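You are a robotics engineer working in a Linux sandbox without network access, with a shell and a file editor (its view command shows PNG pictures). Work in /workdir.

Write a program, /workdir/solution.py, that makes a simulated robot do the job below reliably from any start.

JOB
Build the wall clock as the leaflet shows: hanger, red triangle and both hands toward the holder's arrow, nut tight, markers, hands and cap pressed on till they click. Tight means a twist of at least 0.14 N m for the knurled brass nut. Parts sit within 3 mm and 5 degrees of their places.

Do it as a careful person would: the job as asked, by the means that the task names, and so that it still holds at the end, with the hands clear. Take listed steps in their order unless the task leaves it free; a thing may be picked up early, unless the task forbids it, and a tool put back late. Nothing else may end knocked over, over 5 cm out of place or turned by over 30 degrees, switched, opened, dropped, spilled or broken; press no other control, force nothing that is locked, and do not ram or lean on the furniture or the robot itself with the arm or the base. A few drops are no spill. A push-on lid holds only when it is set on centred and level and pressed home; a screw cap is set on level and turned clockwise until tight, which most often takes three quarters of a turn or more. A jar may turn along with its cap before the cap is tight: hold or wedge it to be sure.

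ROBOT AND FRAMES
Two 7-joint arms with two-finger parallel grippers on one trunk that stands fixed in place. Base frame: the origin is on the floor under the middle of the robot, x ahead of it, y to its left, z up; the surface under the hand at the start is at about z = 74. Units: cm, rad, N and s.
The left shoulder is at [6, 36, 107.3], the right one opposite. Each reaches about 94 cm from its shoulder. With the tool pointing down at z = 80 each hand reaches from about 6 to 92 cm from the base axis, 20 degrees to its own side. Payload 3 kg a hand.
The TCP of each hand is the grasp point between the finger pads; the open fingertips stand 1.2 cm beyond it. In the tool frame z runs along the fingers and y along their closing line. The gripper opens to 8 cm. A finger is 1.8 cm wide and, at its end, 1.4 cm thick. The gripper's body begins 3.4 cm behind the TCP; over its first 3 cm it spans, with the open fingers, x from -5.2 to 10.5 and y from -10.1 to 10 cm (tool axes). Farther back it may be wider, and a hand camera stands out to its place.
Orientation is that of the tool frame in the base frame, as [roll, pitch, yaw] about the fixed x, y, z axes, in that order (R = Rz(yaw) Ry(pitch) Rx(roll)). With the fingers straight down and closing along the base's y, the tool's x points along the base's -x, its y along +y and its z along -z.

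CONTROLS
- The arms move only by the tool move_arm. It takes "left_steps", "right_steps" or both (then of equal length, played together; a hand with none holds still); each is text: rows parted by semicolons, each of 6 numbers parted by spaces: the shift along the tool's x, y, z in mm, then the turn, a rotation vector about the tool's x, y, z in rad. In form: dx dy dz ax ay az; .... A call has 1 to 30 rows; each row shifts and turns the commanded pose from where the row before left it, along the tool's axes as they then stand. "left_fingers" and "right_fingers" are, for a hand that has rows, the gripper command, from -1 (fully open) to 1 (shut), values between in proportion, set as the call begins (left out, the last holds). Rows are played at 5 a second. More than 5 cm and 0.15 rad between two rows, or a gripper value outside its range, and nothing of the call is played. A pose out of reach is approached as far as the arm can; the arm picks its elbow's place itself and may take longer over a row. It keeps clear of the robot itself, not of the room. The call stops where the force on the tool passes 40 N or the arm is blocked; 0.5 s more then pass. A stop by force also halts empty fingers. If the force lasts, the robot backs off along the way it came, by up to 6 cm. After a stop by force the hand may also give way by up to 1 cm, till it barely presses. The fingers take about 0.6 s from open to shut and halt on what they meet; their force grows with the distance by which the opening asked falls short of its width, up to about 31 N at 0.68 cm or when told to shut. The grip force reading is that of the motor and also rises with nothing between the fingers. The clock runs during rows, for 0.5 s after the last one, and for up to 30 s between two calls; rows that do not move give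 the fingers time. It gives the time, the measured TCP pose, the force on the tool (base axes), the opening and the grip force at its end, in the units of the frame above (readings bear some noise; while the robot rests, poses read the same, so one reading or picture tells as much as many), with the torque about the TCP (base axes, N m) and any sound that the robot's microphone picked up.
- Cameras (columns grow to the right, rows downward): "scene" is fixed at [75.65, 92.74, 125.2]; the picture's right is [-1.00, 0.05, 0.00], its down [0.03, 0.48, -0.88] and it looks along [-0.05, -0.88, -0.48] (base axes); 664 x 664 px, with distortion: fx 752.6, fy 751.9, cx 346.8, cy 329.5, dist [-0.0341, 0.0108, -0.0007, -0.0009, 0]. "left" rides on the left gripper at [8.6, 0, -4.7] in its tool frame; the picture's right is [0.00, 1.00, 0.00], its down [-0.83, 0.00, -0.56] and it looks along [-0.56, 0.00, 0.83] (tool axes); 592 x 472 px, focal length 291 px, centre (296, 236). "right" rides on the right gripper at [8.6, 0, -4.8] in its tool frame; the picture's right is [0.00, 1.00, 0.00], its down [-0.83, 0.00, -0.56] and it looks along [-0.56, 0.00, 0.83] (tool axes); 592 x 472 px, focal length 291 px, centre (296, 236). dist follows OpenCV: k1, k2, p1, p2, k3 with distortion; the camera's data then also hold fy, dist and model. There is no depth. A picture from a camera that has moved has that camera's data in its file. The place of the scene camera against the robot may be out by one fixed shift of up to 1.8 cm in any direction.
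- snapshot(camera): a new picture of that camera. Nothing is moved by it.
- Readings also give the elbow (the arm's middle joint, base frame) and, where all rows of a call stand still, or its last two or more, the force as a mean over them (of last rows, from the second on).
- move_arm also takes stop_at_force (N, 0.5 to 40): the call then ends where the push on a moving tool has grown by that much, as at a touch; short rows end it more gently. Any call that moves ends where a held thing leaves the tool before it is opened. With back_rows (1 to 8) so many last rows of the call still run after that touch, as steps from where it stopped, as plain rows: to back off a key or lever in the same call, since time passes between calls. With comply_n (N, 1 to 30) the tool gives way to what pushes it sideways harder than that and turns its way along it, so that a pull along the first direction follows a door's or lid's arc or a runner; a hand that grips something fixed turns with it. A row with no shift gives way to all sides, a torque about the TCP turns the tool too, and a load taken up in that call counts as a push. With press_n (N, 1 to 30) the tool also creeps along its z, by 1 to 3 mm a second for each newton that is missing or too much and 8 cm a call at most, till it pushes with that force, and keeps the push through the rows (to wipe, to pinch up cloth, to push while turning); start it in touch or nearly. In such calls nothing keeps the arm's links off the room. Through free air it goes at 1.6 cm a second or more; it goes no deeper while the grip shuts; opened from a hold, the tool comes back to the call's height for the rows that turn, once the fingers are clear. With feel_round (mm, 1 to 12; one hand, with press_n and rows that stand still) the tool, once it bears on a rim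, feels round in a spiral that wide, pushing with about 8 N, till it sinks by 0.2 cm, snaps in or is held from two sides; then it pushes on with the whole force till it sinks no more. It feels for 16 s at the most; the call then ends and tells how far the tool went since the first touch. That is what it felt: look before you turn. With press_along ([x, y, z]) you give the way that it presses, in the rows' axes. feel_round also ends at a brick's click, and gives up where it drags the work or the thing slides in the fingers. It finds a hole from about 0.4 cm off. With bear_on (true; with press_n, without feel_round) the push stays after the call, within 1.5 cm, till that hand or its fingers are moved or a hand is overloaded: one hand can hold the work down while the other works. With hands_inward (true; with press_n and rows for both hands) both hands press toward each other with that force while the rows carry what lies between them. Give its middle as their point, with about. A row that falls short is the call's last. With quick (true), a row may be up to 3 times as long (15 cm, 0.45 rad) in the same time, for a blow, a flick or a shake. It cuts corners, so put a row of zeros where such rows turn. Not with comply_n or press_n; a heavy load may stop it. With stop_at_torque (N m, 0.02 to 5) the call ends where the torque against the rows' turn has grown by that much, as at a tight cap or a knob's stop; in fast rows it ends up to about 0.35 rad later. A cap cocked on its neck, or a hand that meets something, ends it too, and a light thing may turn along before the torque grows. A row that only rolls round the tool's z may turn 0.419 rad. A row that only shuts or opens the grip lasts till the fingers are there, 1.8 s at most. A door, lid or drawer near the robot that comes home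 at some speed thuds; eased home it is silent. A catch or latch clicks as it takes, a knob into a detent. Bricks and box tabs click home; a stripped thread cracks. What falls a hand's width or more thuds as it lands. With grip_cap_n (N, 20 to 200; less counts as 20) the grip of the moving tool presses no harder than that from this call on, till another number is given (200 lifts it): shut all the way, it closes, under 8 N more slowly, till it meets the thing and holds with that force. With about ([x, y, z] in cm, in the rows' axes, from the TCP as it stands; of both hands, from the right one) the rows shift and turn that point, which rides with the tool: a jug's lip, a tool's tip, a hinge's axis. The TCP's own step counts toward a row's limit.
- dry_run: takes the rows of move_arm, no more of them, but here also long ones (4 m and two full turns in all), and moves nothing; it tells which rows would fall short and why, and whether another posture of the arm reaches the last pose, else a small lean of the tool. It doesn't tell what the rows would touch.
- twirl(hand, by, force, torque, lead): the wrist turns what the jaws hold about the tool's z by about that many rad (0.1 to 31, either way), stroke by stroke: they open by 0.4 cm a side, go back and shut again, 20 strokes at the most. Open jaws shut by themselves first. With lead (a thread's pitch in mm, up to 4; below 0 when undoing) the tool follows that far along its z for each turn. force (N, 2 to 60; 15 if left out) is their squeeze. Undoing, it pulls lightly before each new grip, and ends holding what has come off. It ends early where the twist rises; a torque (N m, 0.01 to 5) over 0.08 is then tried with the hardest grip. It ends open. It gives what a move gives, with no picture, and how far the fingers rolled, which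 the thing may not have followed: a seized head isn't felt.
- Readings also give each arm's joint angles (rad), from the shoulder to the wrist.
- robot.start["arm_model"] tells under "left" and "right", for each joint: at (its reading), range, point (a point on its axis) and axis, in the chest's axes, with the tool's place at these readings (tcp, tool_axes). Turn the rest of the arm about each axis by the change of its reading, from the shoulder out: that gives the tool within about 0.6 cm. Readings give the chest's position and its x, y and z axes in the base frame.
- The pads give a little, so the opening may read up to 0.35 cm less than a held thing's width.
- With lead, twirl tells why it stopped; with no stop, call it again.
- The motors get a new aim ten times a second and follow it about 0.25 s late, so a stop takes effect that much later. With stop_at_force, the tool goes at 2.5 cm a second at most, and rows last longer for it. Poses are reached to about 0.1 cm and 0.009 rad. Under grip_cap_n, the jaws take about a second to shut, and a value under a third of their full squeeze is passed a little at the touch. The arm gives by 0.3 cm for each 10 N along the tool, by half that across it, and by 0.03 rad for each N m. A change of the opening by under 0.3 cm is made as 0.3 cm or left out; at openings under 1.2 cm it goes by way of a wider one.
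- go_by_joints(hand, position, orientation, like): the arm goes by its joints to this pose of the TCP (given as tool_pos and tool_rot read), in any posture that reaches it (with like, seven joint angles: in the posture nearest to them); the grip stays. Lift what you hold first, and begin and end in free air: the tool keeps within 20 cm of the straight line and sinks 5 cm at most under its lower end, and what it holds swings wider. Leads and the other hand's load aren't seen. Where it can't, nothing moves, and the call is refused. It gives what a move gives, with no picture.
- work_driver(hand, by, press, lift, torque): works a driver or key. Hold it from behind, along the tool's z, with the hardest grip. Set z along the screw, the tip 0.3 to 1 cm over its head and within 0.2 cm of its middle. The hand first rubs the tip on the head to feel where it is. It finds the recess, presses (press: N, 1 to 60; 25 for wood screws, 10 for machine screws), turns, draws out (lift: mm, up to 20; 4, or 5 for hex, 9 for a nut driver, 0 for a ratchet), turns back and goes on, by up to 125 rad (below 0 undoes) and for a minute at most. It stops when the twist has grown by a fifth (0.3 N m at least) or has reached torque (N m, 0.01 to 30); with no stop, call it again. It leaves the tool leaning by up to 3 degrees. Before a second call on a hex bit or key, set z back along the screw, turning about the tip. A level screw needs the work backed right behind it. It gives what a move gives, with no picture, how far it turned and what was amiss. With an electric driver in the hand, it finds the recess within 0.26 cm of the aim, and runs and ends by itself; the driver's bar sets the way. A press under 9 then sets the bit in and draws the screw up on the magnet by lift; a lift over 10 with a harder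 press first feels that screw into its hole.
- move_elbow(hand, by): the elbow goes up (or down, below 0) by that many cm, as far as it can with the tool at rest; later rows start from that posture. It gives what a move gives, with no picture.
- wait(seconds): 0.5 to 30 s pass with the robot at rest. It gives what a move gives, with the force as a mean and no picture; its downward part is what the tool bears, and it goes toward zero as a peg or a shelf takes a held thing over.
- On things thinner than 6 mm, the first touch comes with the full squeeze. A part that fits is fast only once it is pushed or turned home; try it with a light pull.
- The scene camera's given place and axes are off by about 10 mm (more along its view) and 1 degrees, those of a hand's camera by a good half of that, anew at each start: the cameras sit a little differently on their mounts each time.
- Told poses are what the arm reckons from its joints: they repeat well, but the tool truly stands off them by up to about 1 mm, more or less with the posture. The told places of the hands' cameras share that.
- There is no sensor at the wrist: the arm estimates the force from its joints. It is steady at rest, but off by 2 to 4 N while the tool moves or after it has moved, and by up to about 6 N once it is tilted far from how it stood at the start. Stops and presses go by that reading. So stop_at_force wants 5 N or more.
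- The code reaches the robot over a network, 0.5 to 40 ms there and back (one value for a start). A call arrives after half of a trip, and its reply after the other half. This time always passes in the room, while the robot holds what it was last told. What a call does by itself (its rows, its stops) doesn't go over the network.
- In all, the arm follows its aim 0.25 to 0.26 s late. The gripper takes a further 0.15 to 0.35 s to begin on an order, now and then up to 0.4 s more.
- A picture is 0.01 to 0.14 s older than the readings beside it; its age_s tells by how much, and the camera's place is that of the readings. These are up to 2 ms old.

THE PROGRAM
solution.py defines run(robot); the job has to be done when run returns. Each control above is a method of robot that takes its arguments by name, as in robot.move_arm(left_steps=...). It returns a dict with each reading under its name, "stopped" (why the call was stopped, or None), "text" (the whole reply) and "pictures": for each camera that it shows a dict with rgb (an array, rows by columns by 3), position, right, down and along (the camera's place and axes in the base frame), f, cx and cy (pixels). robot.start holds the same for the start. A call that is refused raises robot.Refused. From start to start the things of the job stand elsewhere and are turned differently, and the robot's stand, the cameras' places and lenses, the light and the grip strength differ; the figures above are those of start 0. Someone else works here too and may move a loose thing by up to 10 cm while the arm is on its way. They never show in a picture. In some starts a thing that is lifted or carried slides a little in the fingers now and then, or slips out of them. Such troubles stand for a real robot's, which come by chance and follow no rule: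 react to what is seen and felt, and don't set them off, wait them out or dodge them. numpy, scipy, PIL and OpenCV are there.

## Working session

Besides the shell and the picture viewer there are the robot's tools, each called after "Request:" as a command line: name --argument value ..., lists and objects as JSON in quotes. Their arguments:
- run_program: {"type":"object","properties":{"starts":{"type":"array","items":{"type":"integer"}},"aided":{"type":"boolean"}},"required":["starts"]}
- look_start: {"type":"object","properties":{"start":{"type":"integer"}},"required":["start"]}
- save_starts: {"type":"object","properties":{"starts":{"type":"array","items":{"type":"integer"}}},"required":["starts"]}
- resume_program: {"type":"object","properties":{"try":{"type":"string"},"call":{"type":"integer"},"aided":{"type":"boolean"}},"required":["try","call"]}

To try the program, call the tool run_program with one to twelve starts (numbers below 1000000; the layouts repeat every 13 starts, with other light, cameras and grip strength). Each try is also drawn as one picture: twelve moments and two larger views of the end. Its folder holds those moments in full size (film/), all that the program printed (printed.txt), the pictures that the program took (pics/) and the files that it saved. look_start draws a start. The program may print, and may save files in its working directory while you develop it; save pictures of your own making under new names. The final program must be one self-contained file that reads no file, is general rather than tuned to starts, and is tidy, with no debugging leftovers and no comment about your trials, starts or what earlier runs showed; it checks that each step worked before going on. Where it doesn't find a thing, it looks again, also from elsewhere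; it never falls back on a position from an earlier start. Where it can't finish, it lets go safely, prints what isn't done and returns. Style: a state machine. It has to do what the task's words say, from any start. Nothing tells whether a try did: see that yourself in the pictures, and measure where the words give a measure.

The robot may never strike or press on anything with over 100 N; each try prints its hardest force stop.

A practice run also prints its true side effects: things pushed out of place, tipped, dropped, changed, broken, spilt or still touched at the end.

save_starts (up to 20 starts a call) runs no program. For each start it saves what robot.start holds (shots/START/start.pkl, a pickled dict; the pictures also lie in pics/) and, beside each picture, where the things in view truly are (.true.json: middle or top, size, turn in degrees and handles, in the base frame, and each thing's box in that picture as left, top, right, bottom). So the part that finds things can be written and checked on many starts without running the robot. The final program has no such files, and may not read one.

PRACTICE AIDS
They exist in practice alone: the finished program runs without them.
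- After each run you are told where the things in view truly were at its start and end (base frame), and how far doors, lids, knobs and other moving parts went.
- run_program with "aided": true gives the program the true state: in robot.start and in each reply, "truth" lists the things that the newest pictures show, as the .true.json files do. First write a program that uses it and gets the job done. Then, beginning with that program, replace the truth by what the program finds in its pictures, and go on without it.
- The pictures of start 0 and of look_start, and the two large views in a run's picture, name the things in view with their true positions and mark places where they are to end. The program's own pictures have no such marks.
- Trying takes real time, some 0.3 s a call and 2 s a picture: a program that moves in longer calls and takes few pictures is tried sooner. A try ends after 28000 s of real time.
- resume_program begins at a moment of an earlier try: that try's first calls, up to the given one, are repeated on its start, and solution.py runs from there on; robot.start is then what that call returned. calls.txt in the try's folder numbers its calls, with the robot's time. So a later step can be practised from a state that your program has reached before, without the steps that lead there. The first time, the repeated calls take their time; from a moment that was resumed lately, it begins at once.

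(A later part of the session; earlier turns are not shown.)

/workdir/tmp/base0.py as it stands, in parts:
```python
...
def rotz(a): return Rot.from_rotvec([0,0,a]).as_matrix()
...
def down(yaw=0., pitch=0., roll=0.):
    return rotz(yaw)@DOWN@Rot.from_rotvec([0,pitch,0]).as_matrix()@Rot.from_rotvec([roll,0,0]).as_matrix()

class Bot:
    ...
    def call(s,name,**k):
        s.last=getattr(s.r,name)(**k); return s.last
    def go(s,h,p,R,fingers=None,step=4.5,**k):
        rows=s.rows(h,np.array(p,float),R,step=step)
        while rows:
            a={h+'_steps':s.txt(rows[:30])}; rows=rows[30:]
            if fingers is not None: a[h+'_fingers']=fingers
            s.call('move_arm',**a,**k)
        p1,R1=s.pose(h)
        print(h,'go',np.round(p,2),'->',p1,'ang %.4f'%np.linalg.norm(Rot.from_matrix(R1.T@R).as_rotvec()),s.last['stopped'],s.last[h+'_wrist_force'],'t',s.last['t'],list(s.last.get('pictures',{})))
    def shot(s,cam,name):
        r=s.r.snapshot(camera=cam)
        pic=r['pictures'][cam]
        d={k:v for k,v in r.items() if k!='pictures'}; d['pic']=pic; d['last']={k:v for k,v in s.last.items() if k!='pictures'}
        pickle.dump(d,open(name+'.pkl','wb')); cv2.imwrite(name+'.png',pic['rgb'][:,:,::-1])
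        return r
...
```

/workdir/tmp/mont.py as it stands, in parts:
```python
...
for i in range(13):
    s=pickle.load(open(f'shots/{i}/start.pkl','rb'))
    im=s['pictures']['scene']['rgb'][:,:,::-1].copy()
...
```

Request:
run_program --starts '[0]' --aided true

```text
start 0: the program ran to its end; ended at 16 s after 19 calls; force stops 0; side effects: none; picture: runs/002_start0/film.png
truly, at the start (base frame, cm): clock movement middle [80.4, 40.3, 77.4], turned -22.0 degrees; red rubber spacer middle [83.4, -7.6, 75.8], turned -92.0 degrees; blue resin dial middle [63.3, 42.1, 80.5], turned -84.0 degrees; steel washer middle [83.3, -13.6, 75.7], turned -92.0 degrees; knurled brass nut middle [83.1, -19.6, 75.2], turned -92.0 degrees; large gold marker middle [64.7, -4.8, 75.6], turned -100.0 degrees; large gold marker middle [63.9, -9.0, 75.6], turned -100.0 degrees; large gold marker middle [69.0, -5.6, 75.6], turned -100.0 degrees; large gold marker middle [68.2, -9.8, 75.6], turned -100.0 degrees; small white marker middle [63.1, -13.1, 75.6], turned -100.0 degrees; small white marker middle [62.4, -17.2, 75.6], turned -100.0 degrees; small white marker middle [61.6, -21.4, 75.6], turned -100.0 degrees; small white marker middle [60.9, -25.5, 75.6], turned -100.0 degrees; small white marker middle [67.5, -13.9, 75.6], turned -100.0 degrees; small white marker middle [66.7, -18.0, 75.6], turned -100.0 degrees; small white marker middle [65.9, -22.2, 75.6], turned -100.0 degrees
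truly, at the end (base frame, cm): clock movement middle [80.4, 40.3, 77.4], turned -22.0 degrees; red rubber spacer middle [83.4, -7.6, 75.8], turned -92.0 degrees; blue resin dial middle [63.3, 42.1, 80.5], turned -84.0 degrees; steel washer middle [83.3, -13.6, 75.7], turned -92.0 degrees; knurled brass nut middle [83.1, -19.6, 75.2], turned -92.0 degrees; large gold marker middle [64.7, -4.8, 75.6], turned -100.0 degrees; large gold marker middle [63.9, -9.0, 75.6], turned -100.0 degrees; large gold marker middle [69.0, -5.6, 75.6], turned -100.0 degrees; large gold marker middle [68.2, -9.8, 75.6], turned -100.0 degrees; small white marker middle [63.1, -13.1, 75.6], turned -100.0 degrees; small white marker middle [62.4, -17.2, 75.6], turned -100.0 degrees; small white marker middle [61.6, -21.4, 75.6], turned -100.0 degrees; small white marker middle [67.5, -13.9, 75.6], turned -100.0 degrees; small white marker middle [66.7, -18.0, 75.6], turned -100.0 degrees; small white marker middle [65.9, -22.2, 75.6], turned -100.0 degrees; small white marker middle [65.2, -26.3, 75.6], turned -100.0 degrees
left go [79.03 16.01 99.11] -> [78.96 15.98 99.2 ] ang 0.0034 None [-0.6, -0.4, 0.0] t 1.6 []
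t: 1.6
left_tool_pos: [78.96, 15.98, 99.2]
left_tool_rot: [-3.14, 0.452, 2.84]
left_wrist_force: [-0.6, -0.4, 0.0]
left_wrist_torque: [0.11, 0.1, 0.01]
left_opening: 8.01
left_grasp_force: 0.1
left_joint angles: [0.155, 0.532, 0.124, 1.684, -0.084, 0.476, 0.01]
left_elbow: [28.69, 31.4, 130.4]
right_tool_pos: [53.48, -22.77, 103.93]
right_tool_rot: [-3.141, 0.0, -3.141]
right_wrist_force: [-0.3, 0.0, 0.3]
right_wrist_torque: [0.09, -0.06, 0.09]
right_opening: 8.01
right_grasp_force: 0.0
right_joint angles: [0.182, -0.124, 0.089, 2.3, 0.014, 0.965, 0.262]
right_elbow: [10.02, -34.51, 139.69]
left joints allow a turn about the tool's z of: [4.189, -2.618]
chest position: [-0.03, 0.0, 107.31]
chest axes: [[1.0, -0.0001, 0.0003], [0.0001, 1.0, 0.0], [-0.0003, 0.0, 1.0]]
dict_keys(['stopped', 'text', 'taken', 'truth', 'pictures'])
taken
left go [64.6  14.   92.05] -> [64.66 13.94 92.01] ang 0.0069 None [1.3, 0.2, 2.8] t 2.9 []
left go [67.96 14.   87.07] -> [67.99 14.02 87.04] ang 0.0096 None [0.7, 0.1, 0.8] t 3.9 []
left go [78.92 40.3  87.24] -> [78.81 40.33 87.31] ang 0.0071 None [1.3, 0.4, 1.5] t 5.9 []
left go [79.86 38.92 87.24] -> [79.89 38.94 87.31] ang 0.0099 None [0.4, 1.5, 1.7] t 8.2 []
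left go [63.17 42.1  96.97] -> [63.25 42.17 96.96] ang 0.0157 None [1.4, 1.4, -0.1] t 10.6 []
right go [ 80.2  -10.    82.75] -> [80.25 -9.96 82.68] ang 0.0041 None [0.4, 0.3, -0.6] t 13.1 []
right go [ 80.2  -21.    82.75] -> [ 80.18 -21.02  82.83] ang 0.0036 None [-0.4, 2.0, 0.4] t 14.2 []
right go [ 65.2  -12.    82.75] -> [ 65.19 -12.05  82.62] ang 0.0072 None [-0.3, 0.6, -0.6] t 16.3 []
```

```bash
cd /workdir; ls runs/002_start0 runs/002_start0/*/; cat runs/002_start0/calls.txt | cut -c1-200; cat > tmp/mm.py <<'E'
import sys,cv2,numpy as np
# mm.py out cols scale files...
out,cols,sc=sys.argv[1],int(sys.argv[2]),float(sys.argv[3])
ims=[]
for f in sys.argv[4:]:
    crop=None
    if '@' in f:
        f,c=f.split('@'); crop=list(map(int,c.split(',')))
    im=cv2.imread(f)
    if crop: im=im[crop[1]:crop[3],crop[0]:crop[2]]
    im=cv2.resize(im,None,fx=sc,fy=sc,interpolation=cv2.INTER_CUBIC if sc>=1 else cv2.INTER_AREA)
    cv2.putText(im,f.split('/')[-1][:-4],(4,14),0,0.5,(0,255,0),1)
    ims.append(im)
H=max(i.shape[0] for i in ims);W=max(i.shape[1] for i in ims)
rows=(len(ims)+cols-1)//cols
M=np.zeros((rows*H,cols*W,3),np.uint8)
for k,i in enumerate(ims): M[k//cols*H:k//cols*H+i.shape[0],k%cols*W:k%cols*W+i.shape[1]]=i
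cv2.imwrite(out,M)
E
R=runs/002_start0; python3 tmp/mm.py tmp/a.png 1 2.5 $R/leaf0.png; python3 tmp/mm.py tmp/b.png 3 1 $R/{holder0,holder1,mov0,mov1,dial0,tray0,tray1,mark0}.png
```

```text
runs/002_start0:
calls.txt
dial0.pkl
dial0.png
film
film.png
holder0.pkl
holder0.png
holder1.pkl
holder1.png
leaf0.pkl
leaf0.png
mark0.pkl
mark0.png
mov0.pkl
mov0.png
mov1.pkl
mov1.png
pics
printed.txt
scene.pkl
scene.png
solution.py
tray0.pkl
tray0.png
tray1.pkl
tray1.png

runs/002_start0/film/:
00_0s.png
01_0s.png
02_6s.png
03_6s.png
04_6s.png
05_13s.png
06_13s.png
07_16s.png
08_16s.png
09_16s.png
10_16s.png
11_16s.png

runs/002_start0/pics/:
000_left.json
000_left.png
000_right.json
000_right.png
000_scene.json
000_scene.png
002_left.json
002_left.png
004_left.json
004_left.png
006_left.json
006_left.png
009_left.json
009_left.png
011_left.json
011_left.png
013_left.json
013_left.png
016_right.json
016_right.png
018_right.json
018_right.png
020_right.json
020_right.png
021_scene.json
021_scene.png
1 1.6 s move_arm
2 1.6 s snapshot
3 2.9 s move_arm
4 2.9 s snapshot
5 3.9 s move_arm
6 3.9 s snapshot
7 5.9 s move_arm
8 5.9 s snapshot
9 8.2 s move_arm
10 8.2 s snapshot
11 10.6 s move_arm
12 10.6 s snapshot
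13 13.1 s move_arm
14 13.1 s snapshot
15 14.2 s move_arm
16 14.2 s snapshot
17 16.3 s move_arm
18 16.3 s snapshot
19 16.4 s snapshot
```

View /workdir/tmp/a.png

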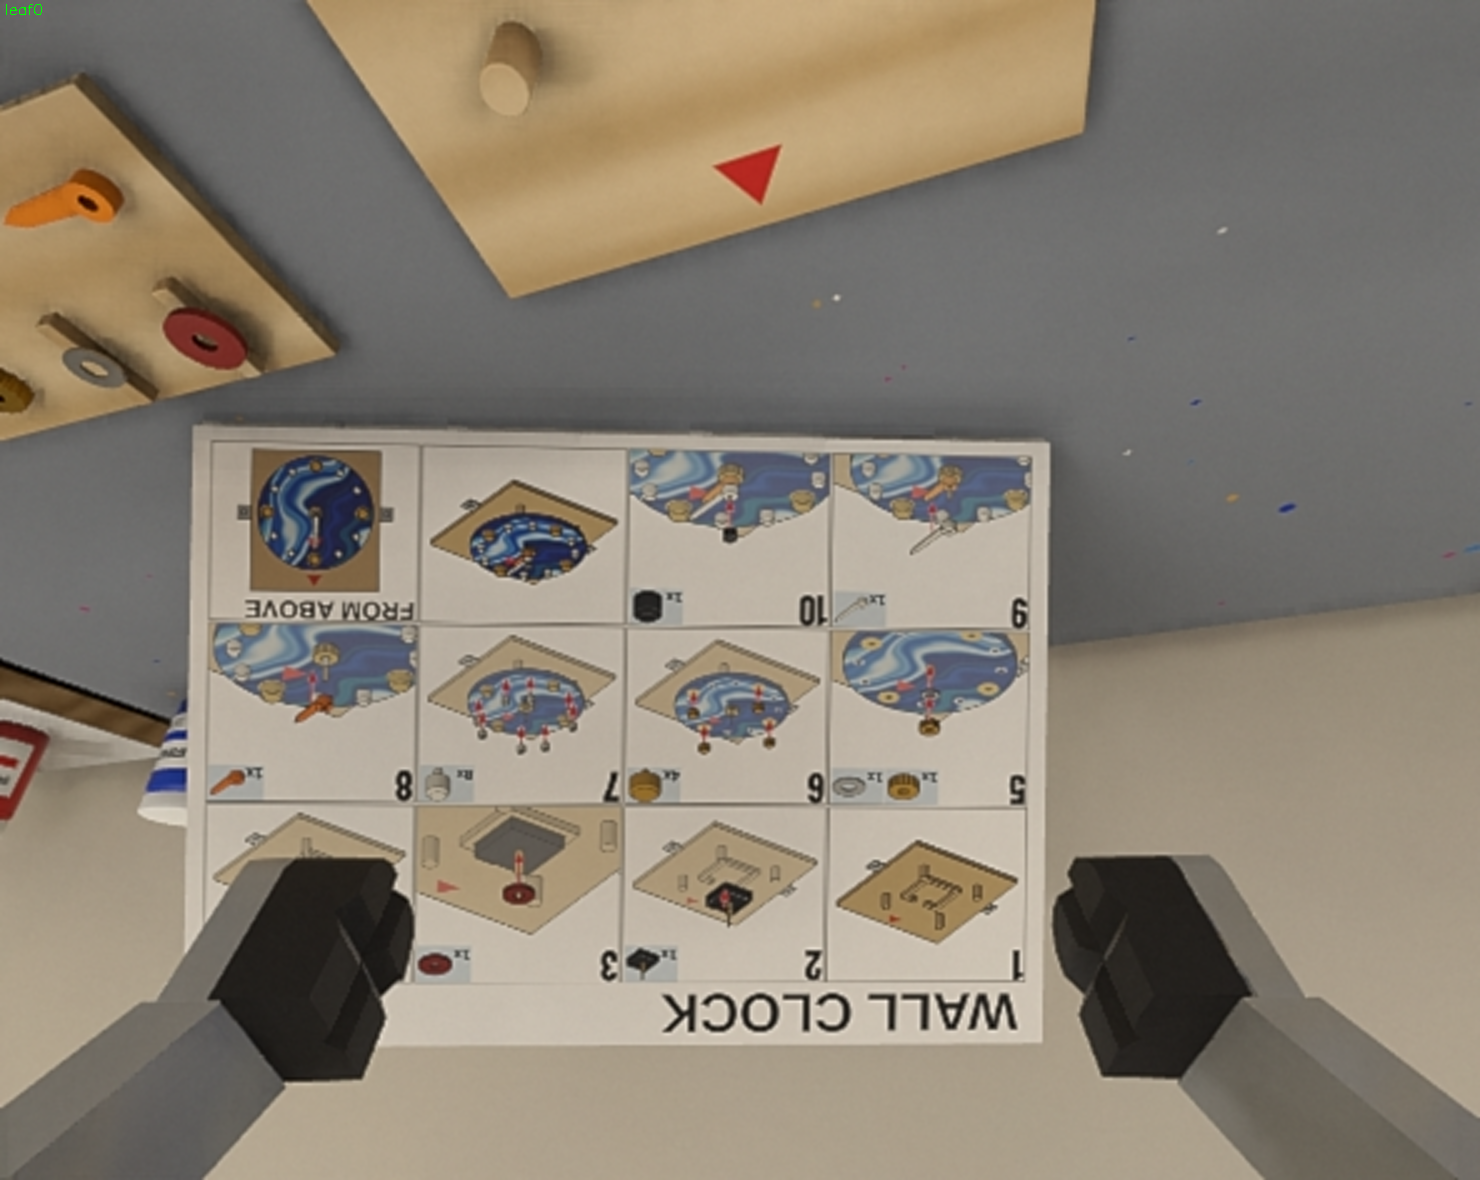

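View /workdir/tmp/b.png

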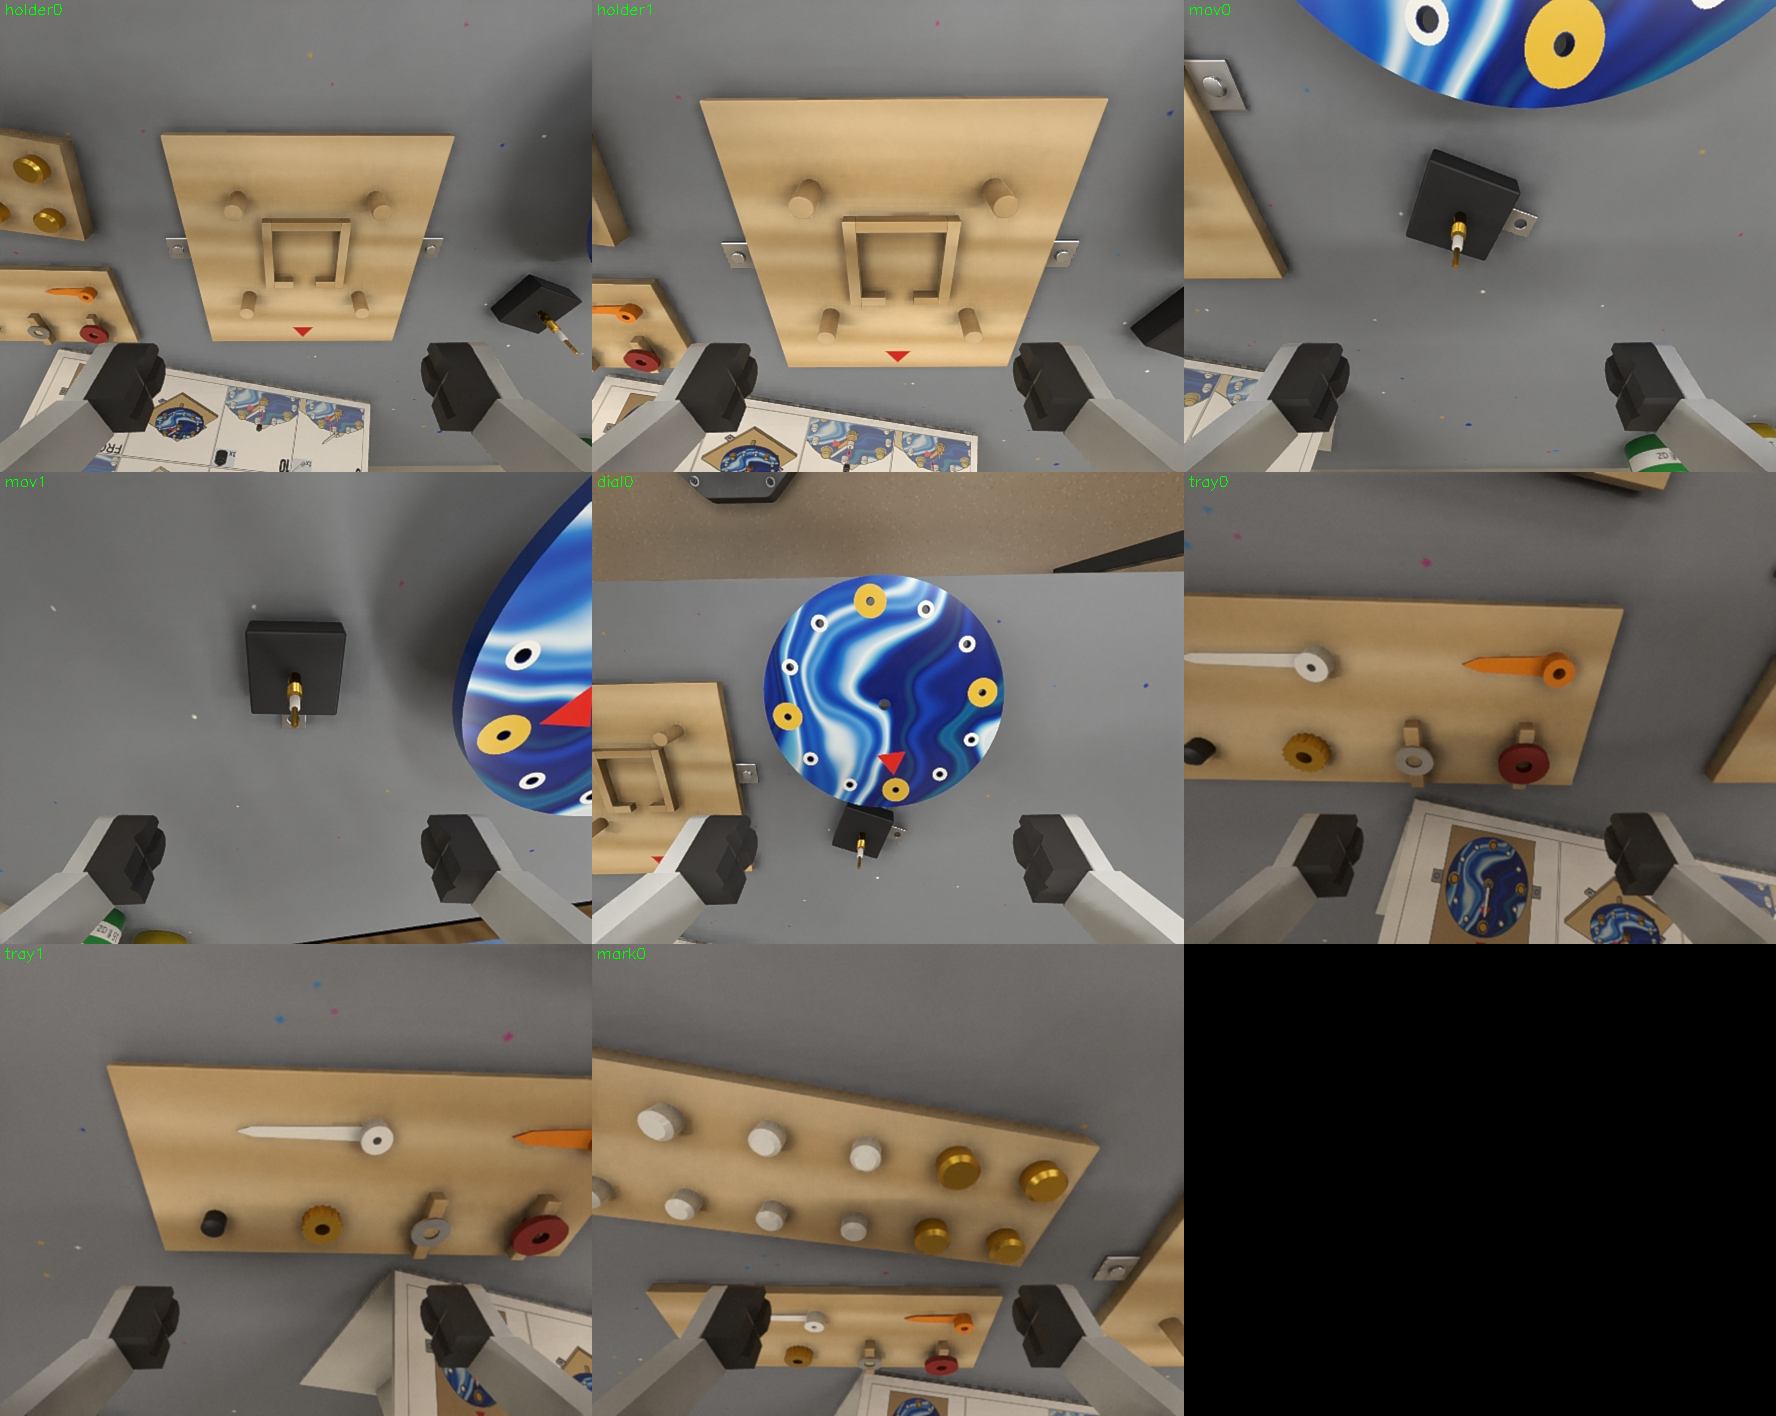

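```bash
cd /workdir; cat > tmp/top.py <<'E'
import pickle, numpy as np, cv2, json
def proj(c,P):
    d=P-np.array(c['position']); z=d@np.array(c['along'])
    x=d@np.array(c['right'])/z; y=d@np.array(c['down'])/z
    return x*c['f']+c['cx'], y*c['f']+c['cy'], z
S=4.5
out=[]
for i in range(13):
    s=pickle.load(open(f'shots/{i}/start.pkl','rb'))
    xs=np.arange(110,42,-1/S); ys=np.arange(62,-40,-1/S)
    X,Y=np.meshgrid(xs,ys,indexing='ij'); P=np.dstack([X,Y,np.full_like(X,74.8)])
    im=np.zeros(X.shape+(3,),np.uint8)
    for h in ('right','left'):
        c=s['pictures'][h]; u,v,z=proj(c,P)
        w=cv2.remap(c['rgb'][:,:,::-1],u.astype('f'),v.astype('f'),cv2.INTER_LINEAR)
        m=(w.sum(2)>0)&((Y>0)|(h=='right')|(im.sum(2)==0)); im[m]=w[m]
    for sh,col in (((6,36),(0,255,0)),((6,-36),(0,0,255))):
        for r in (80,88):
            cv2.circle(im,(int((62-sh[1])*S),int((110-sh[0])*S)),int(r*S),col,1)
    for x in range(50,110,10): cv2.putText(im,str(x),(0,int((110-x)*S)),0,.35,(255,255,255))
    for y in range(-30,61,10): cv2.putText(im,str(y),(int((62-y)*S)-5,im.shape[0]-3),0,.35,(255,255,255))
    cv2.putText(im,str(i),(30,20),0,.7,(0,255,255),2)
    out.append(im); print(i,{h:(s['pictures'][h]['f'],s['pictures'][h]['rgb'].shape,s['pictures'][h].get('dist')) for h in ('left','right')})
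out+= [out[0]*0]*3
cv2.imwrite('tmp/a.png',np.vstack([np.hstack(out[k:k+4]) for k in range(0,16,4)]))
E
python3 tmp/top.py
```

```text
0 {'left': (291.4, (472, 592, 3), None), 'right': (291.4, (472, 592, 3), None)}
1 {'left': (291.4, (472, 592, 3), None), 'right': (291.4, (472, 592, 3), None)}
2 {'left': (291.4, (472, 592, 3), None), 'right': (291.4, (472, 592, 3), None)}
3 {'left': (291.4, (472, 592, 3), None), 'right': (291.4, (472, 592, 3), None)}
4 {'left': (291.4, (472, 592, 3), None), 'right': (291.4, (472, 592, 3), None)}
5 {'left': (291.4, (472, 592, 3), None), 'right': (291.4, (472, 592, 3), None)}
6 {'left': (291.4, (472, 592, 3), None), 'right': (291.4, (472, 592, 3), None)}
7 {'left': (291.4, (472, 592, 3), None), 'right': (291.4, (472, 592, 3), None)}
8 {'left': (291.4, (472, 592, 3), None), 'right': (291.4, (472, 592, 3), None)}
9 {'left': (291.4, (472, 592, 3), None), 'right': (291.4, (472, 592, 3), None)}
10 {'left': (291.4, (472, 592, 3), None), 'right': (291.4, (472, 592, 3), None)}
11 {'left': (291.4, (472, 592, 3), None), 'right': (291.4, (472, 592, 3), None)}
12 {'left': (291.4, (472, 592, 3), None), 'right': (291.4, (472, 592, 3), None)}
```

View /workdir/tmp/a.png

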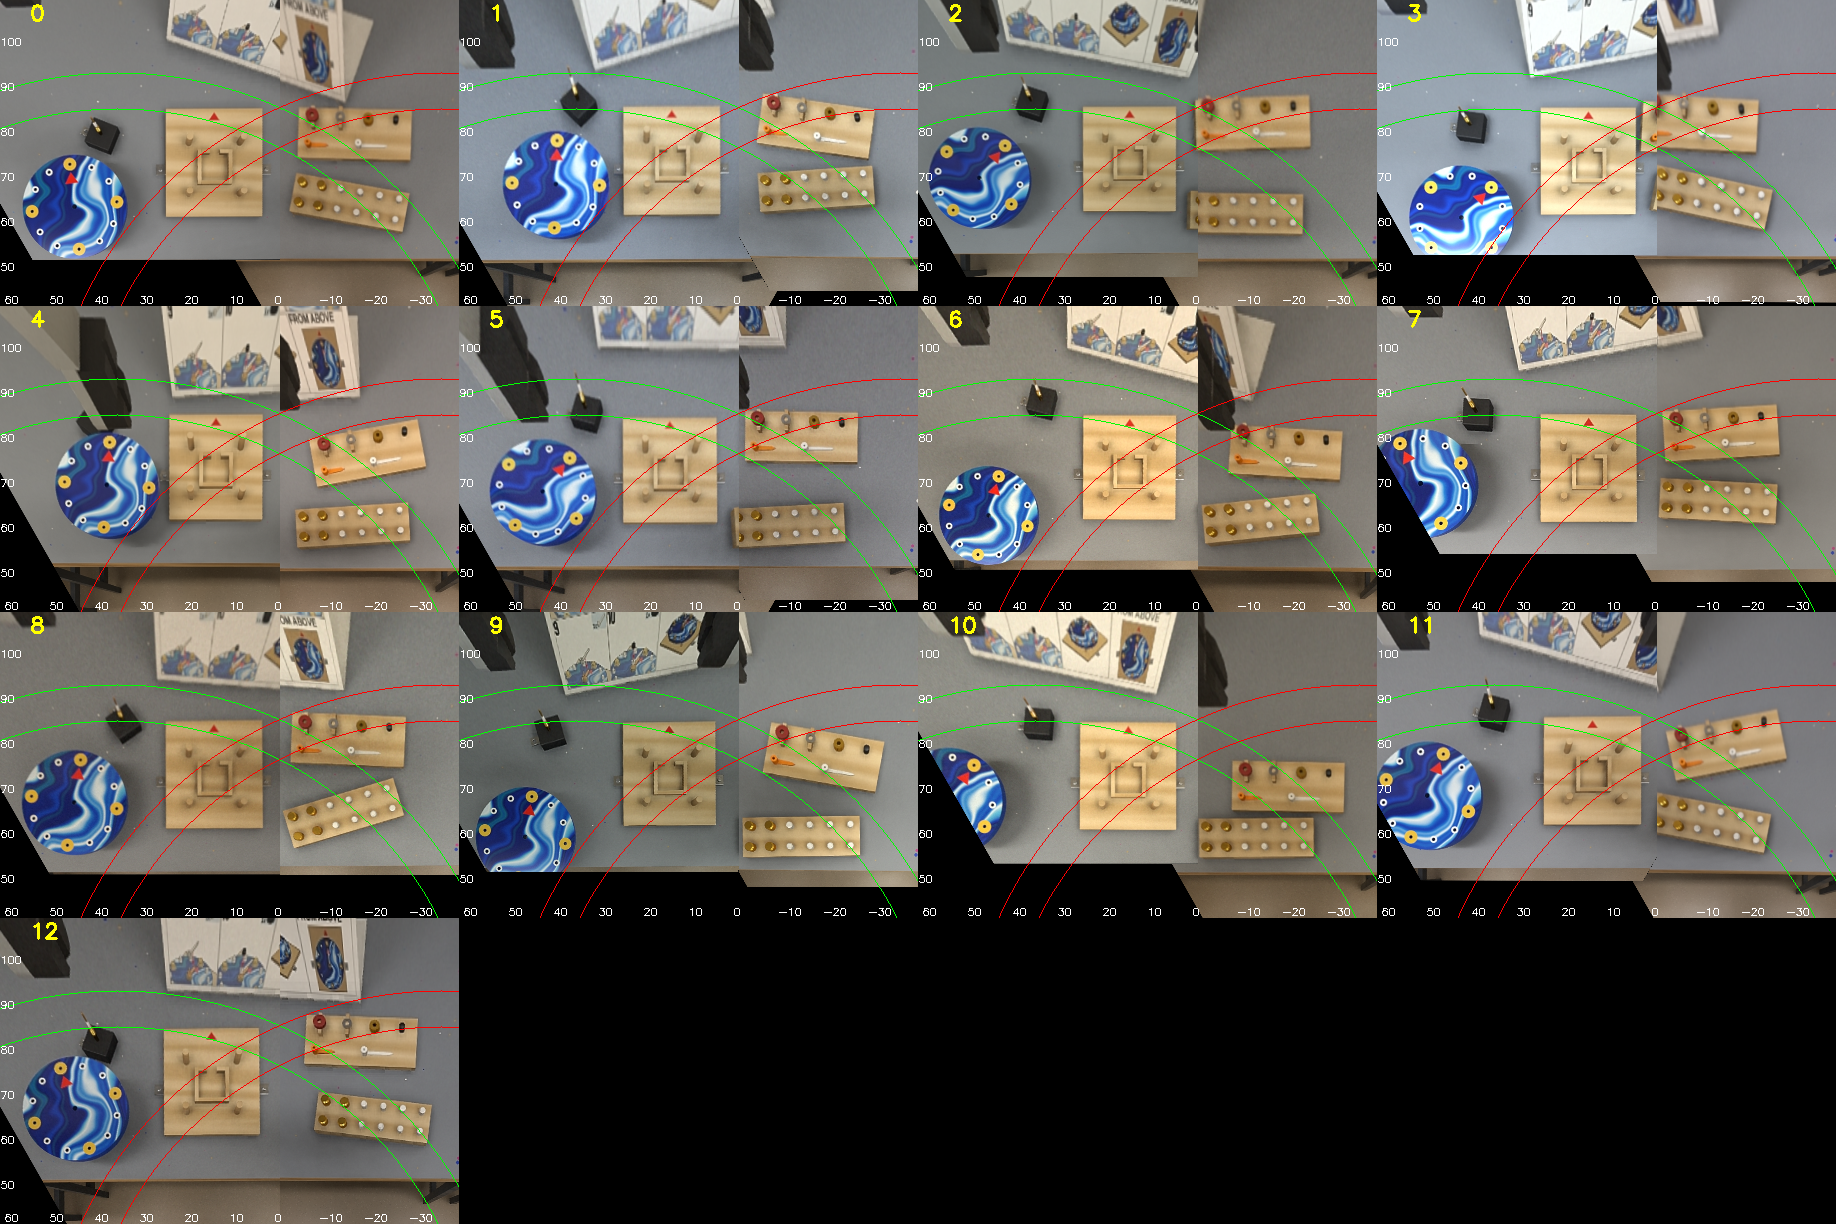

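```bash
cd /workdir; cat tmp/base0.py > solution.py; cat >> solution.py <<'E'
def run(robot):
    b=Bot(robot)
    r=robot.snapshot(camera='scene')
    T={t['name']:t for t in r['truth']} if isinstance(r['truth'],list) else r['truth']
    d=np.array(T['blue resin dial']['centre']); print(d)
    b.shot('scene','s0')
    u=np.array([0,-1.,0])
    R=down(np.pi/2)
    p=d-u*12; p[2]=81.0
    b.go('left',p+[0,0,10],R,fingers=0.)
    b.go('left',p,R)
    b.call('wait',seconds=0.5); print(b.last['text'])
    for i in range(5):
        p=p+u*0.9
        b.go('left',p,R,step=0.3)
        b.call('wait',seconds=0.5); print(b.last['left_wrist_force'])
        r=b.shot('scene','s%d'%(i+1))
        print([(t['centre'],t['yaw'],t['tilt']) for t in r['truth'] if 'dial' in t['name']])
    b.go('left',p-u*2,R)
    b.go('left',p-u*2+[0,0,12],R)
    r=b.shot('scene','s6')
E
```

```text
(no output)
```

Request:
run_program --starts '[8]' --aided true

```text
start 8: the program ran to its end; ended at 19 s after 23 calls; force stops 0; side effects: none; picture: runs/003_start8/film.png
truly, at the start (base frame, cm): clock movement middle [86.3, 35.2, 77.4], turned -55.0 degrees; red rubber spacer middle [84.1, -6.6, 75.8], turned -93.0 degrees; blue resin dial middle [66.0, 41.6, 80.5], turned -99.0 degrees; steel washer middle [83.8, -12.6, 75.7], turned -93.0 degrees; knurled brass nut middle [83.5, -18.6, 75.2], turned -93.0 degrees; large gold marker middle [59.5, -5.1, 75.6], turned -74.0 degrees; large gold marker middle [60.7, -9.1, 75.6], turned -74.0 degrees; large gold marker middle [63.8, -3.9, 75.6], turned -74.0 degrees; large gold marker middle [64.9, -7.9, 75.6], turned -74.0 degrees; small white marker middle [61.9, -13.2, 75.6], turned -74.0 degrees; small white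 marker middle [63.1, -17.2, 75.6], turned -74.0 degrees; small white marker middle [64.3, -21.2, 75.6], turned -74.0 degrees; small white marker middle [65.5, -25.3, 75.6], turned -74.0 degrees; small white marker middle [66.1, -11.9, 75.6], turned -74.0 degrees; small white marker middle [67.3, -16.0, 75.6], turned -74.0 degrees; small white marker middle [68.5, -20.0, 75.6], turned -74.0 degrees
truly, at the end (base frame, cm): clock movement middle [86.3, 35.2, 77.4], turned -55.0 degrees; red rubber spacer middle [84.1, -6.6, 75.8], turned -93.0 degrees; blue resin dial middle [65.9, 39.1, 80.5], turned -99.0 degrees; steel washer middle [83.8, -12.6, 75.7], turned -93.0 degrees; knurled brass nut middle [83.5, -18.6, 75.2], turned -93.0 degrees; large gold marker middle [59.5, -5.1, 75.6], turned -74.0 degrees; large gold marker middle [60.7, -9.1, 75.6], turned -74.0 degrees; large gold marker middle [63.8, -3.9, 75.6], turned -74.0 degrees; large gold marker middle [64.9, -7.9, 75.6], turned -74.0 degrees; small white marker middle [61.9, -13.2, 75.6], turned -74.0 degrees; small white marker middle [63.1, -17.2, 75.6], turned -74.0 degrees; small white marker middle [64.3, -21.2, 75.6], turned -74.0 degrees; small white marker middle [65.5, -25.3, 75.6], turned -74.0 degrees; small white marker middle [66.1, -11.9, 75.6], turned -74.0 degrees; small white marker middle [67.3, -16.0, 75.6], turned -74.0 degrees; small white marker middle [68.5, -20.0, 75.6], turned -74.0 degrees
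[66.  41.6 80.5]
left go [66.  53.6 91. ] -> [66.03 53.6  91.  ] ang 0.0042 None [-2.2, 1.2, 0.9] t 3.1 []
left go [66.  53.6 81. ] -> [66.05 53.61 81.07] ang 0.0063 None [-2.2, 1.1, -0.2] t 4.2 []
t: 5.2
left_tool_pos: [66.01, 53.57, 81.06]
left_tool_rot: [-3.136, 0.002, -1.573]
left_wrist_force: [-1.2, 1.3, -1.3]
left_mean force: [-1.29, 1.28, -1.25]
left_wrist_torque: [-0.16, -0.1, -0.04]
left_opening: 4.01
left_grasp_force: 0.0
left_joint angles: [-0.105, 0.62, -0.183, 1.92, 0.185, 0.613, 1.164]
left_elbow: [30.7, 40.12, 128.3]
right_tool_pos: [63.57, -27.85, 109.57]
right_tool_rot: [-3.141, 0.001, 3.141]
right_wrist_force: [0.3, 0.6, 0.5]
right_mean force: [0.27, 0.37, 0.39]
right_wrist_torque: [-0.02, -0.2, 0.29]
right_opening: 8.0
right_grasp_force: 0.1
right_joint angles: [0.098, 0.082, 0.044, 1.901, -0.003, 1.157, 0.143]
right_elbow: [16.69, -34.61, 138.09]
chest position: [0.0, -0.01, 107.29]
chest axes: [[1.0, 0.0, 0.0], [0.0, 1.0, 0.0], [0.0, 0.0, 1.0]]
left go [66.  52.7 81. ] -> [66.05 52.66 80.94] ang 0.0085 None [-1.9, 1.1, 0.5] t 6.4 []
[-2.0, 1.2, 0.4]
[([66.0, 41.6, 80.5], -99.0, 0)]
left go [66.  51.8 81. ] -> [65.97 51.82 81.04] ang 0.0067 None [-2.5, 2.6, 0.6] t 8.6 []
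[-2.4, 2.6, 0.7]
[([66.0, 41.6, 80.5], -99.0, 0)]
left go [66.  50.9 81. ] -> [66.07 50.88 81.03] ang 0.0059 None [-2.5, 2.8, 2.1] t 11.1 []
[-2.2, 2.1, 1.5]
[([66.0, 40.8, 80.5], -99.0, 0)]
left go [66. 50. 81.] -> [65.95 50.02 80.98] ang 0.0059 None [-0.3, 0.5, 1.6] t 13.3 []
[-0.2, 0.4, 1.7]
[([65.9, 39.9, 80.5], -99.0, 0)]
left go [66.  49.1 81. ] -> [66.   49.16 80.95] ang 0.0076 None [-2.3, 1.5, 1.0] t 15.7 []
[-2.1, 0.8, 1.0]
[([65.9, 39.1, 80.5], -99.0, 0)]
left go [66.  51.1 81. ] -> [66.04 51.   81.02] ang 0.0074 None [-2.2, 0.5, 0.8] t 17.6 []
left go [66.  51.1 93. ] -> [65.94 51.05 93.07] ang 0.0070 None [-1.0, 1.2, -0.5] t 18.9 []
```

```bash
cd /workdir; R=$(ls -d runs/* | tail -1); python3 tmp/mm.py tmp/a.png 3 2.2 $R/s{0,2,3,4,5,6}.png@80,230,340,420
```

```text
(no output)
```

View /workdir/tmp/a.png

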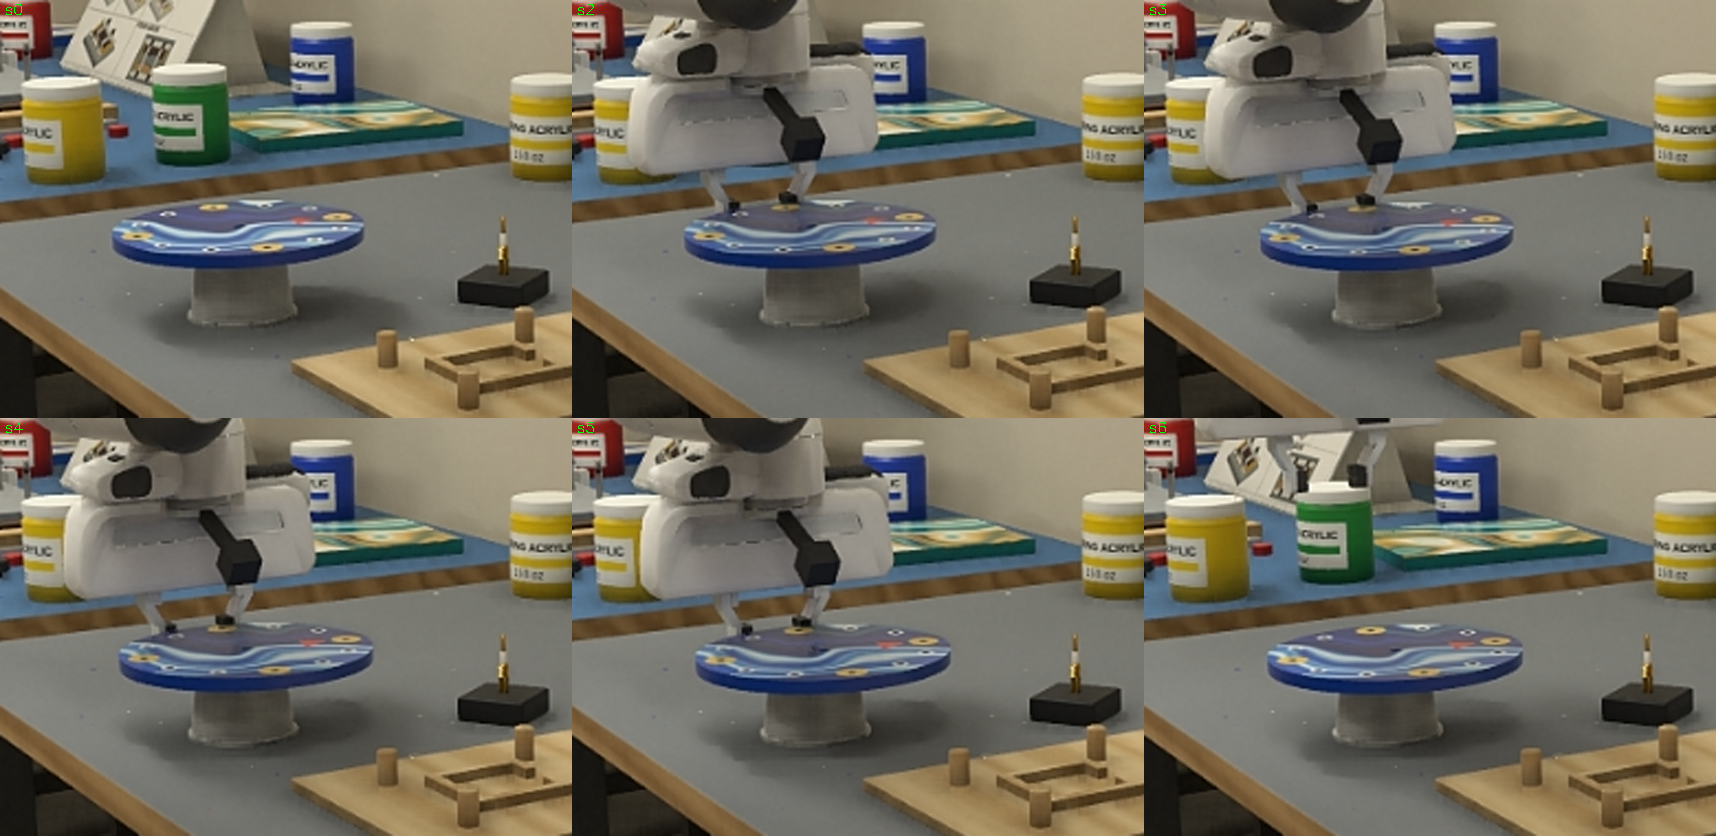

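```bash
cd /workdir; cat tmp/base0.py > solution.py; cat >> solution.py <<'E'
def run(robot):
    b=Bot(robot)
    def pr(tag,h='left'):
        L=b.last; print(tag,L[h+'_tool_pos'],L[h+'_tool_rot'],L[h+'_wrist_force'],L['t'])
    b.go('left',[70,15,86],down(0))
    b.call('wait',seconds=0.5); pr('wait')
    b.call('wait',seconds=1); pr('wait')
    b.call('wait',seconds=2); pr('wait')
    for i in range(3):
        b.call('move_arm',left_steps='0 0 0 0 0 0'); pr('zero')
    for i in range(6):
        b.call('move_arm',left_steps='0.2 0 0 0 0 0'); pr('x.2')
    for i in range(6):
        b.call('move_arm',left_steps='0 0.5 0 0 0 0'); pr('y.5')
    for i in range(3):
        b.call('move_arm',left_steps='0 0 10 0 0 0'); pr('z+10')
        b.call('move_arm',left_steps='0 0 -10 0 0 0'); pr('z-10')
    for i in range(3):
        b.call('move_arm',left_steps='0 0 10 0 0 0; 0 0 0 0 0 0;0 0 0 0 0 0;0 0 0 0 0 0;0 0 0 0 0 0'); pr('z+10 w')
        b.call('move_arm',left_steps='0 0 -10 0 0 0; 0 0 0 0 0 0;0 0 0 0 0 0;0 0 0 0 0 0;0 0 0 0 0 0'); pr('z-10 w')
    b.go('left',[55,12,100],down(0))
    # right camera looks at left fingers
    b.go('right',[55,-15,100],down(0))
    R=rotz(np.pi/2)@down(0,-0.9)
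    b.go('right',[54,-3,101],R)
    b.shot('right','p0')
    b.go('left',[55,8,98],down(0.6),fingers=-1)
    b.shot('right','p1')
    b.go('left',[55,8,98],down(1.57),fingers=-0.2)
    b.shot('right','p2'); b.shot('left','l2')
    b.go('left',[55,8,98],down(1.57),fingers=0.7); b.call('wait',seconds=1)
    b.shot('right','p3'); b.shot('left','l3')
    b.go('left',[55,8,98],down(0),fingers=1); b.call('wait',seconds=1)
    b.shot('right','p4'); b.shot('left','l4'); b.shot('scene','sc')
    b.go('right',[55,-25,105],down(0))
    r=robot.snapshot(camera='scene')
    d=np.array([t for t in r['truth'] if 'dial' in t['name']][0]['centre'])
    b.go('left',[d[0]-18,d[1],95],down(0))
    R=down(0,-1.15)
    b.go('left',[d[0]-13,d[1],88],R)
    b.go('left',[d[0]-13,d[1],76.5],R)
    b.shot('left','c0');b.shot('scene','sc0')
    for k in range(8):
        p=np.array([d[0]-7+k*0.5,d[1],76.3])
        b.go('left',p,R,stop_at_force=10)
        if b.last['stopped']: break
    b.shot('left','c1');b.shot('scene','sc1')
    b.go('left',[d[0]-15,d[1],77],R)
    b.go('left',[d[0]-15,d[1],92],R)
E
```

```text
(no output)
```

Request:
run_program --starts '[8]' --aided true

```text
start 8: the program ran to its end; ended at 69 s after 68 calls; force stops 0; side effects: none; picture: runs/004_start8/film.png
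truly, at the start (base frame, cm): clock movement middle [86.3, 35.2, 77.4], turned -55.0 degrees; red rubber spacer middle [84.1, -6.6, 75.8], turned -93.0 degrees; blue resin dial middle [66.0, 41.6, 80.5], turned -99.0 degrees; steel washer middle [83.8, -12.6, 75.7], turned -93.0 degrees; knurled brass nut middle [83.5, -18.6, 75.2], turned -93.0 degrees; large gold marker middle [59.5, -5.1, 75.6], turned -74.0 degrees; large gold marker middle [60.7, -9.1, 75.6], turned -74.0 degrees; large gold marker middle [63.8, -3.9, 75.6], turned -74.0 degrees; large gold marker middle [64.9, -7.9, 75.6], turned -74.0 degrees; small white marker middle [61.9, -13.2, 75.6], turned -74.0 degrees; small white marker middle [63.1, -17.2, 75.6], turned -74.0 degrees; small white marker middle [64.3, -21.2, 75.6], turned -74.0 degrees; small white marker middle [65.5, -25.3, 75.6], turned -74.0 degrees; small white marker middle [66.1, -11.9, 75.6], turned -74.0 degrees; small white marker middle [67.3, -16.0, 75.6], turned -74.0 degrees; small white marker middle [68.5, -20.0, 75.6], turned -74.0 degrees
truly, at the end (base frame, cm): clock movement middle [86.3, 35.2, 77.4], turned -55.0 degrees; red rubber spacer middle [84.1, -6.6, 75.8], turned -93.0 degrees; blue resin dial middle [66.0, 41.6, 80.5], turned -99.0 degrees; steel washer middle [83.8, -12.6, 75.7], turned -93.0 degrees; knurled brass nut middle [83.5, -18.6, 75.2], turned -93.0 degrees; large gold marker middle [59.5, -5.1, 75.6], turned -74.0 degrees; large gold marker middle [60.7, -9.1, 75.6], turned -74.0 degrees; large gold marker middle [63.8, -3.9, 75.6], turned -74.0 degrees; large gold marker middle [64.9, -7.9, 75.6], turned -74.0 degrees; small white marker middle [61.9, -13.2, 75.6], turned -74.0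 degrees; small white marker middle [63.1, -17.2, 75.6], turned -74.0 degrees; small white marker middle [64.3, -21.2, 75.6], turned -74.0 degrees; small white marker middle [65.5, -25.3, 75.6], turned -74.0 degrees; small white marker middle [66.1, -11.9, 75.6], turned -74.0 degrees; small white marker middle [67.3, -16.0, 75.6], turned -74.0 degrees; small white marker middle [68.5, -20.0, 75.6], turned -74.0 degrees
2] [-2.8, 1.7, -0.7] 20.9
z+10 [69.89, 15.29, 85.02] [-3.142, 0.0, 3.142] [-3.8, 0.3, -0.7] 21.6
z-10 [69.86, 15.35, 86.02] [-3.142, 0.0, 3.142] [-3.4, 0.8, 0.3] 22.4
z+10 w [69.89, 15.31, 84.99] [-3.142, 0.0, 3.142] [-1.5, 1.4, 0.8] 23.9
z-10 w [69.89, 15.32, 85.99] [-3.142, 0.0, 3.142] [-2.4, 1.2, -1.6] 25.5
z+10 w [69.92, 15.32, 85.03] [-3.142, 0.0, 3.142] [-1.9, -0.3, -0.5] 27.0
z-10 w [69.91, 15.33, 86.01] [-3.142, 0.0, 3.142] [-2.4, -0.3, -1.5] 28.5
z+10 w [69.92, 15.32, 84.98] [-3.142, 0.0, 3.142] [-1.4, -1.1, -0.3] 30.1
z-10 w [69.91, 15.31, 85.96] [-3.142, 0.0, 3.142] [-1.0, 0.1, 1.0] 31.6
left go [ 55  12 100] -> [ 55.02  12.04 100.  ] ang 0.0040 None [-1.7, -0.4, 0.9] t 33.2 []
right go [ 55 -15 100] -> [ 54.99 -15.02 100.01] ang 0.0025 None [0.9, 0.0, 0.2] t 34.7 []
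right go [ 54  -3 101] -> [ 54.01  -2.99 101.08] ang 0.0082 None [0.1, -0.3, 1.0] t 37.8 []
left go [55  8 98] -> [54.98  7.94 97.99] ang 0.0071 None [-1.6, 0.8, -0.3] t 39.4 []
left go [55  8 98] -> [55.06  8.09 98.08] ang 0.0069 None [-2.6, 0.6, -2.6] t 41.4 []
left go [55  8 98] -> [54.98  7.91 97.94] ang 0.0039 None [-1.8, -0.5, -1.5] t 42.8 []
left go [55  8 98] -> [55.    7.99 97.95] ang 0.0042 None [-1.6, 1.8, -1.1] t 47.4 []
right go [ 55 -25 105] -> [ 55.1  -25.04 104.98] ang 0.0025 None [-0.4, 0.6, 0.2] t 52.2 []
left go [48.  41.6 95. ] -> [48.04 41.57 95.01] ang 0.0042 None [-2.3, -0.9, -0.9] t 55.2 []
left go [53.  41.6 88. ] -> [52.61 41.72 88.56] ang 0.0825 None [-0.5, 4.7, 0.7] t 60.8 []
left go [53.  41.6 76.5] -> [52.59 41.77 88.3 ] ang 0.0801 None [0.5, 3.7, -0.8] t 61.5 []
left go [59.  41.6 76.3] -> [52.77 41.78 88.13] ang 0.0801 None [-0.1, 3.3, -2.1] t 62.4 []
left go [59.5 41.6 76.3] -> [52.94 41.8  87.96] ang 0.0800 None [-1.6, 3.0, -1.2] t 63.1 []
left go [60.  41.6 76.3] -> [53.1  41.86 87.76] ang 0.0800 None [-0.9, 3.3, 1.5] t 63.9 []
left go [60.5 41.6 76.3] -> [53.27 41.79 87.59] ang 0.0856 None [-1.0, 2.6, 1.4] t 64.6 []
left go [61.  41.6 76.3] -> [53.39 41.87 87.38] ang 0.0855 None [-0.6, 2.2, 0.9] t 65.3 []
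left go [61.5 41.6 76.3] -> [53.59 41.88 87.15] ang 0.0855 None [1.4, 2.8, 0.1] t 66.1 []
left go [62.  41.6 76.3] -> [53.75 41.91 86.97] ang 0.0855 None [1.7, 3.1, 0.1] t 66.8 []
left go [62.5 41.6 76.3] -> [54.   41.94 86.82] ang 0.0855 None [0.6, 3.2, 0.8] t 67.6 []
left go [51.  41.6 77. ] -> [53.93 41.97 86.67] ang 0.0852 None [1.2, 3.2, 0.5] t 68.4 []
left go [51.  41.6 92. ] -> [51.38 41.79 90.98] ang 0.0244 None [1.9, 1.5, 0.8] t 69.3 []
```

```bash
cd /workdir; R=$(ls -d runs/* | tail -1); python3 tmp/mm.py tmp/a.png 4 0.8 $R/{p0,p1,p2,p3,p4,l2,l3,l4,c0,c1,sc0,sc1}.png
```

```text
(no output)
```

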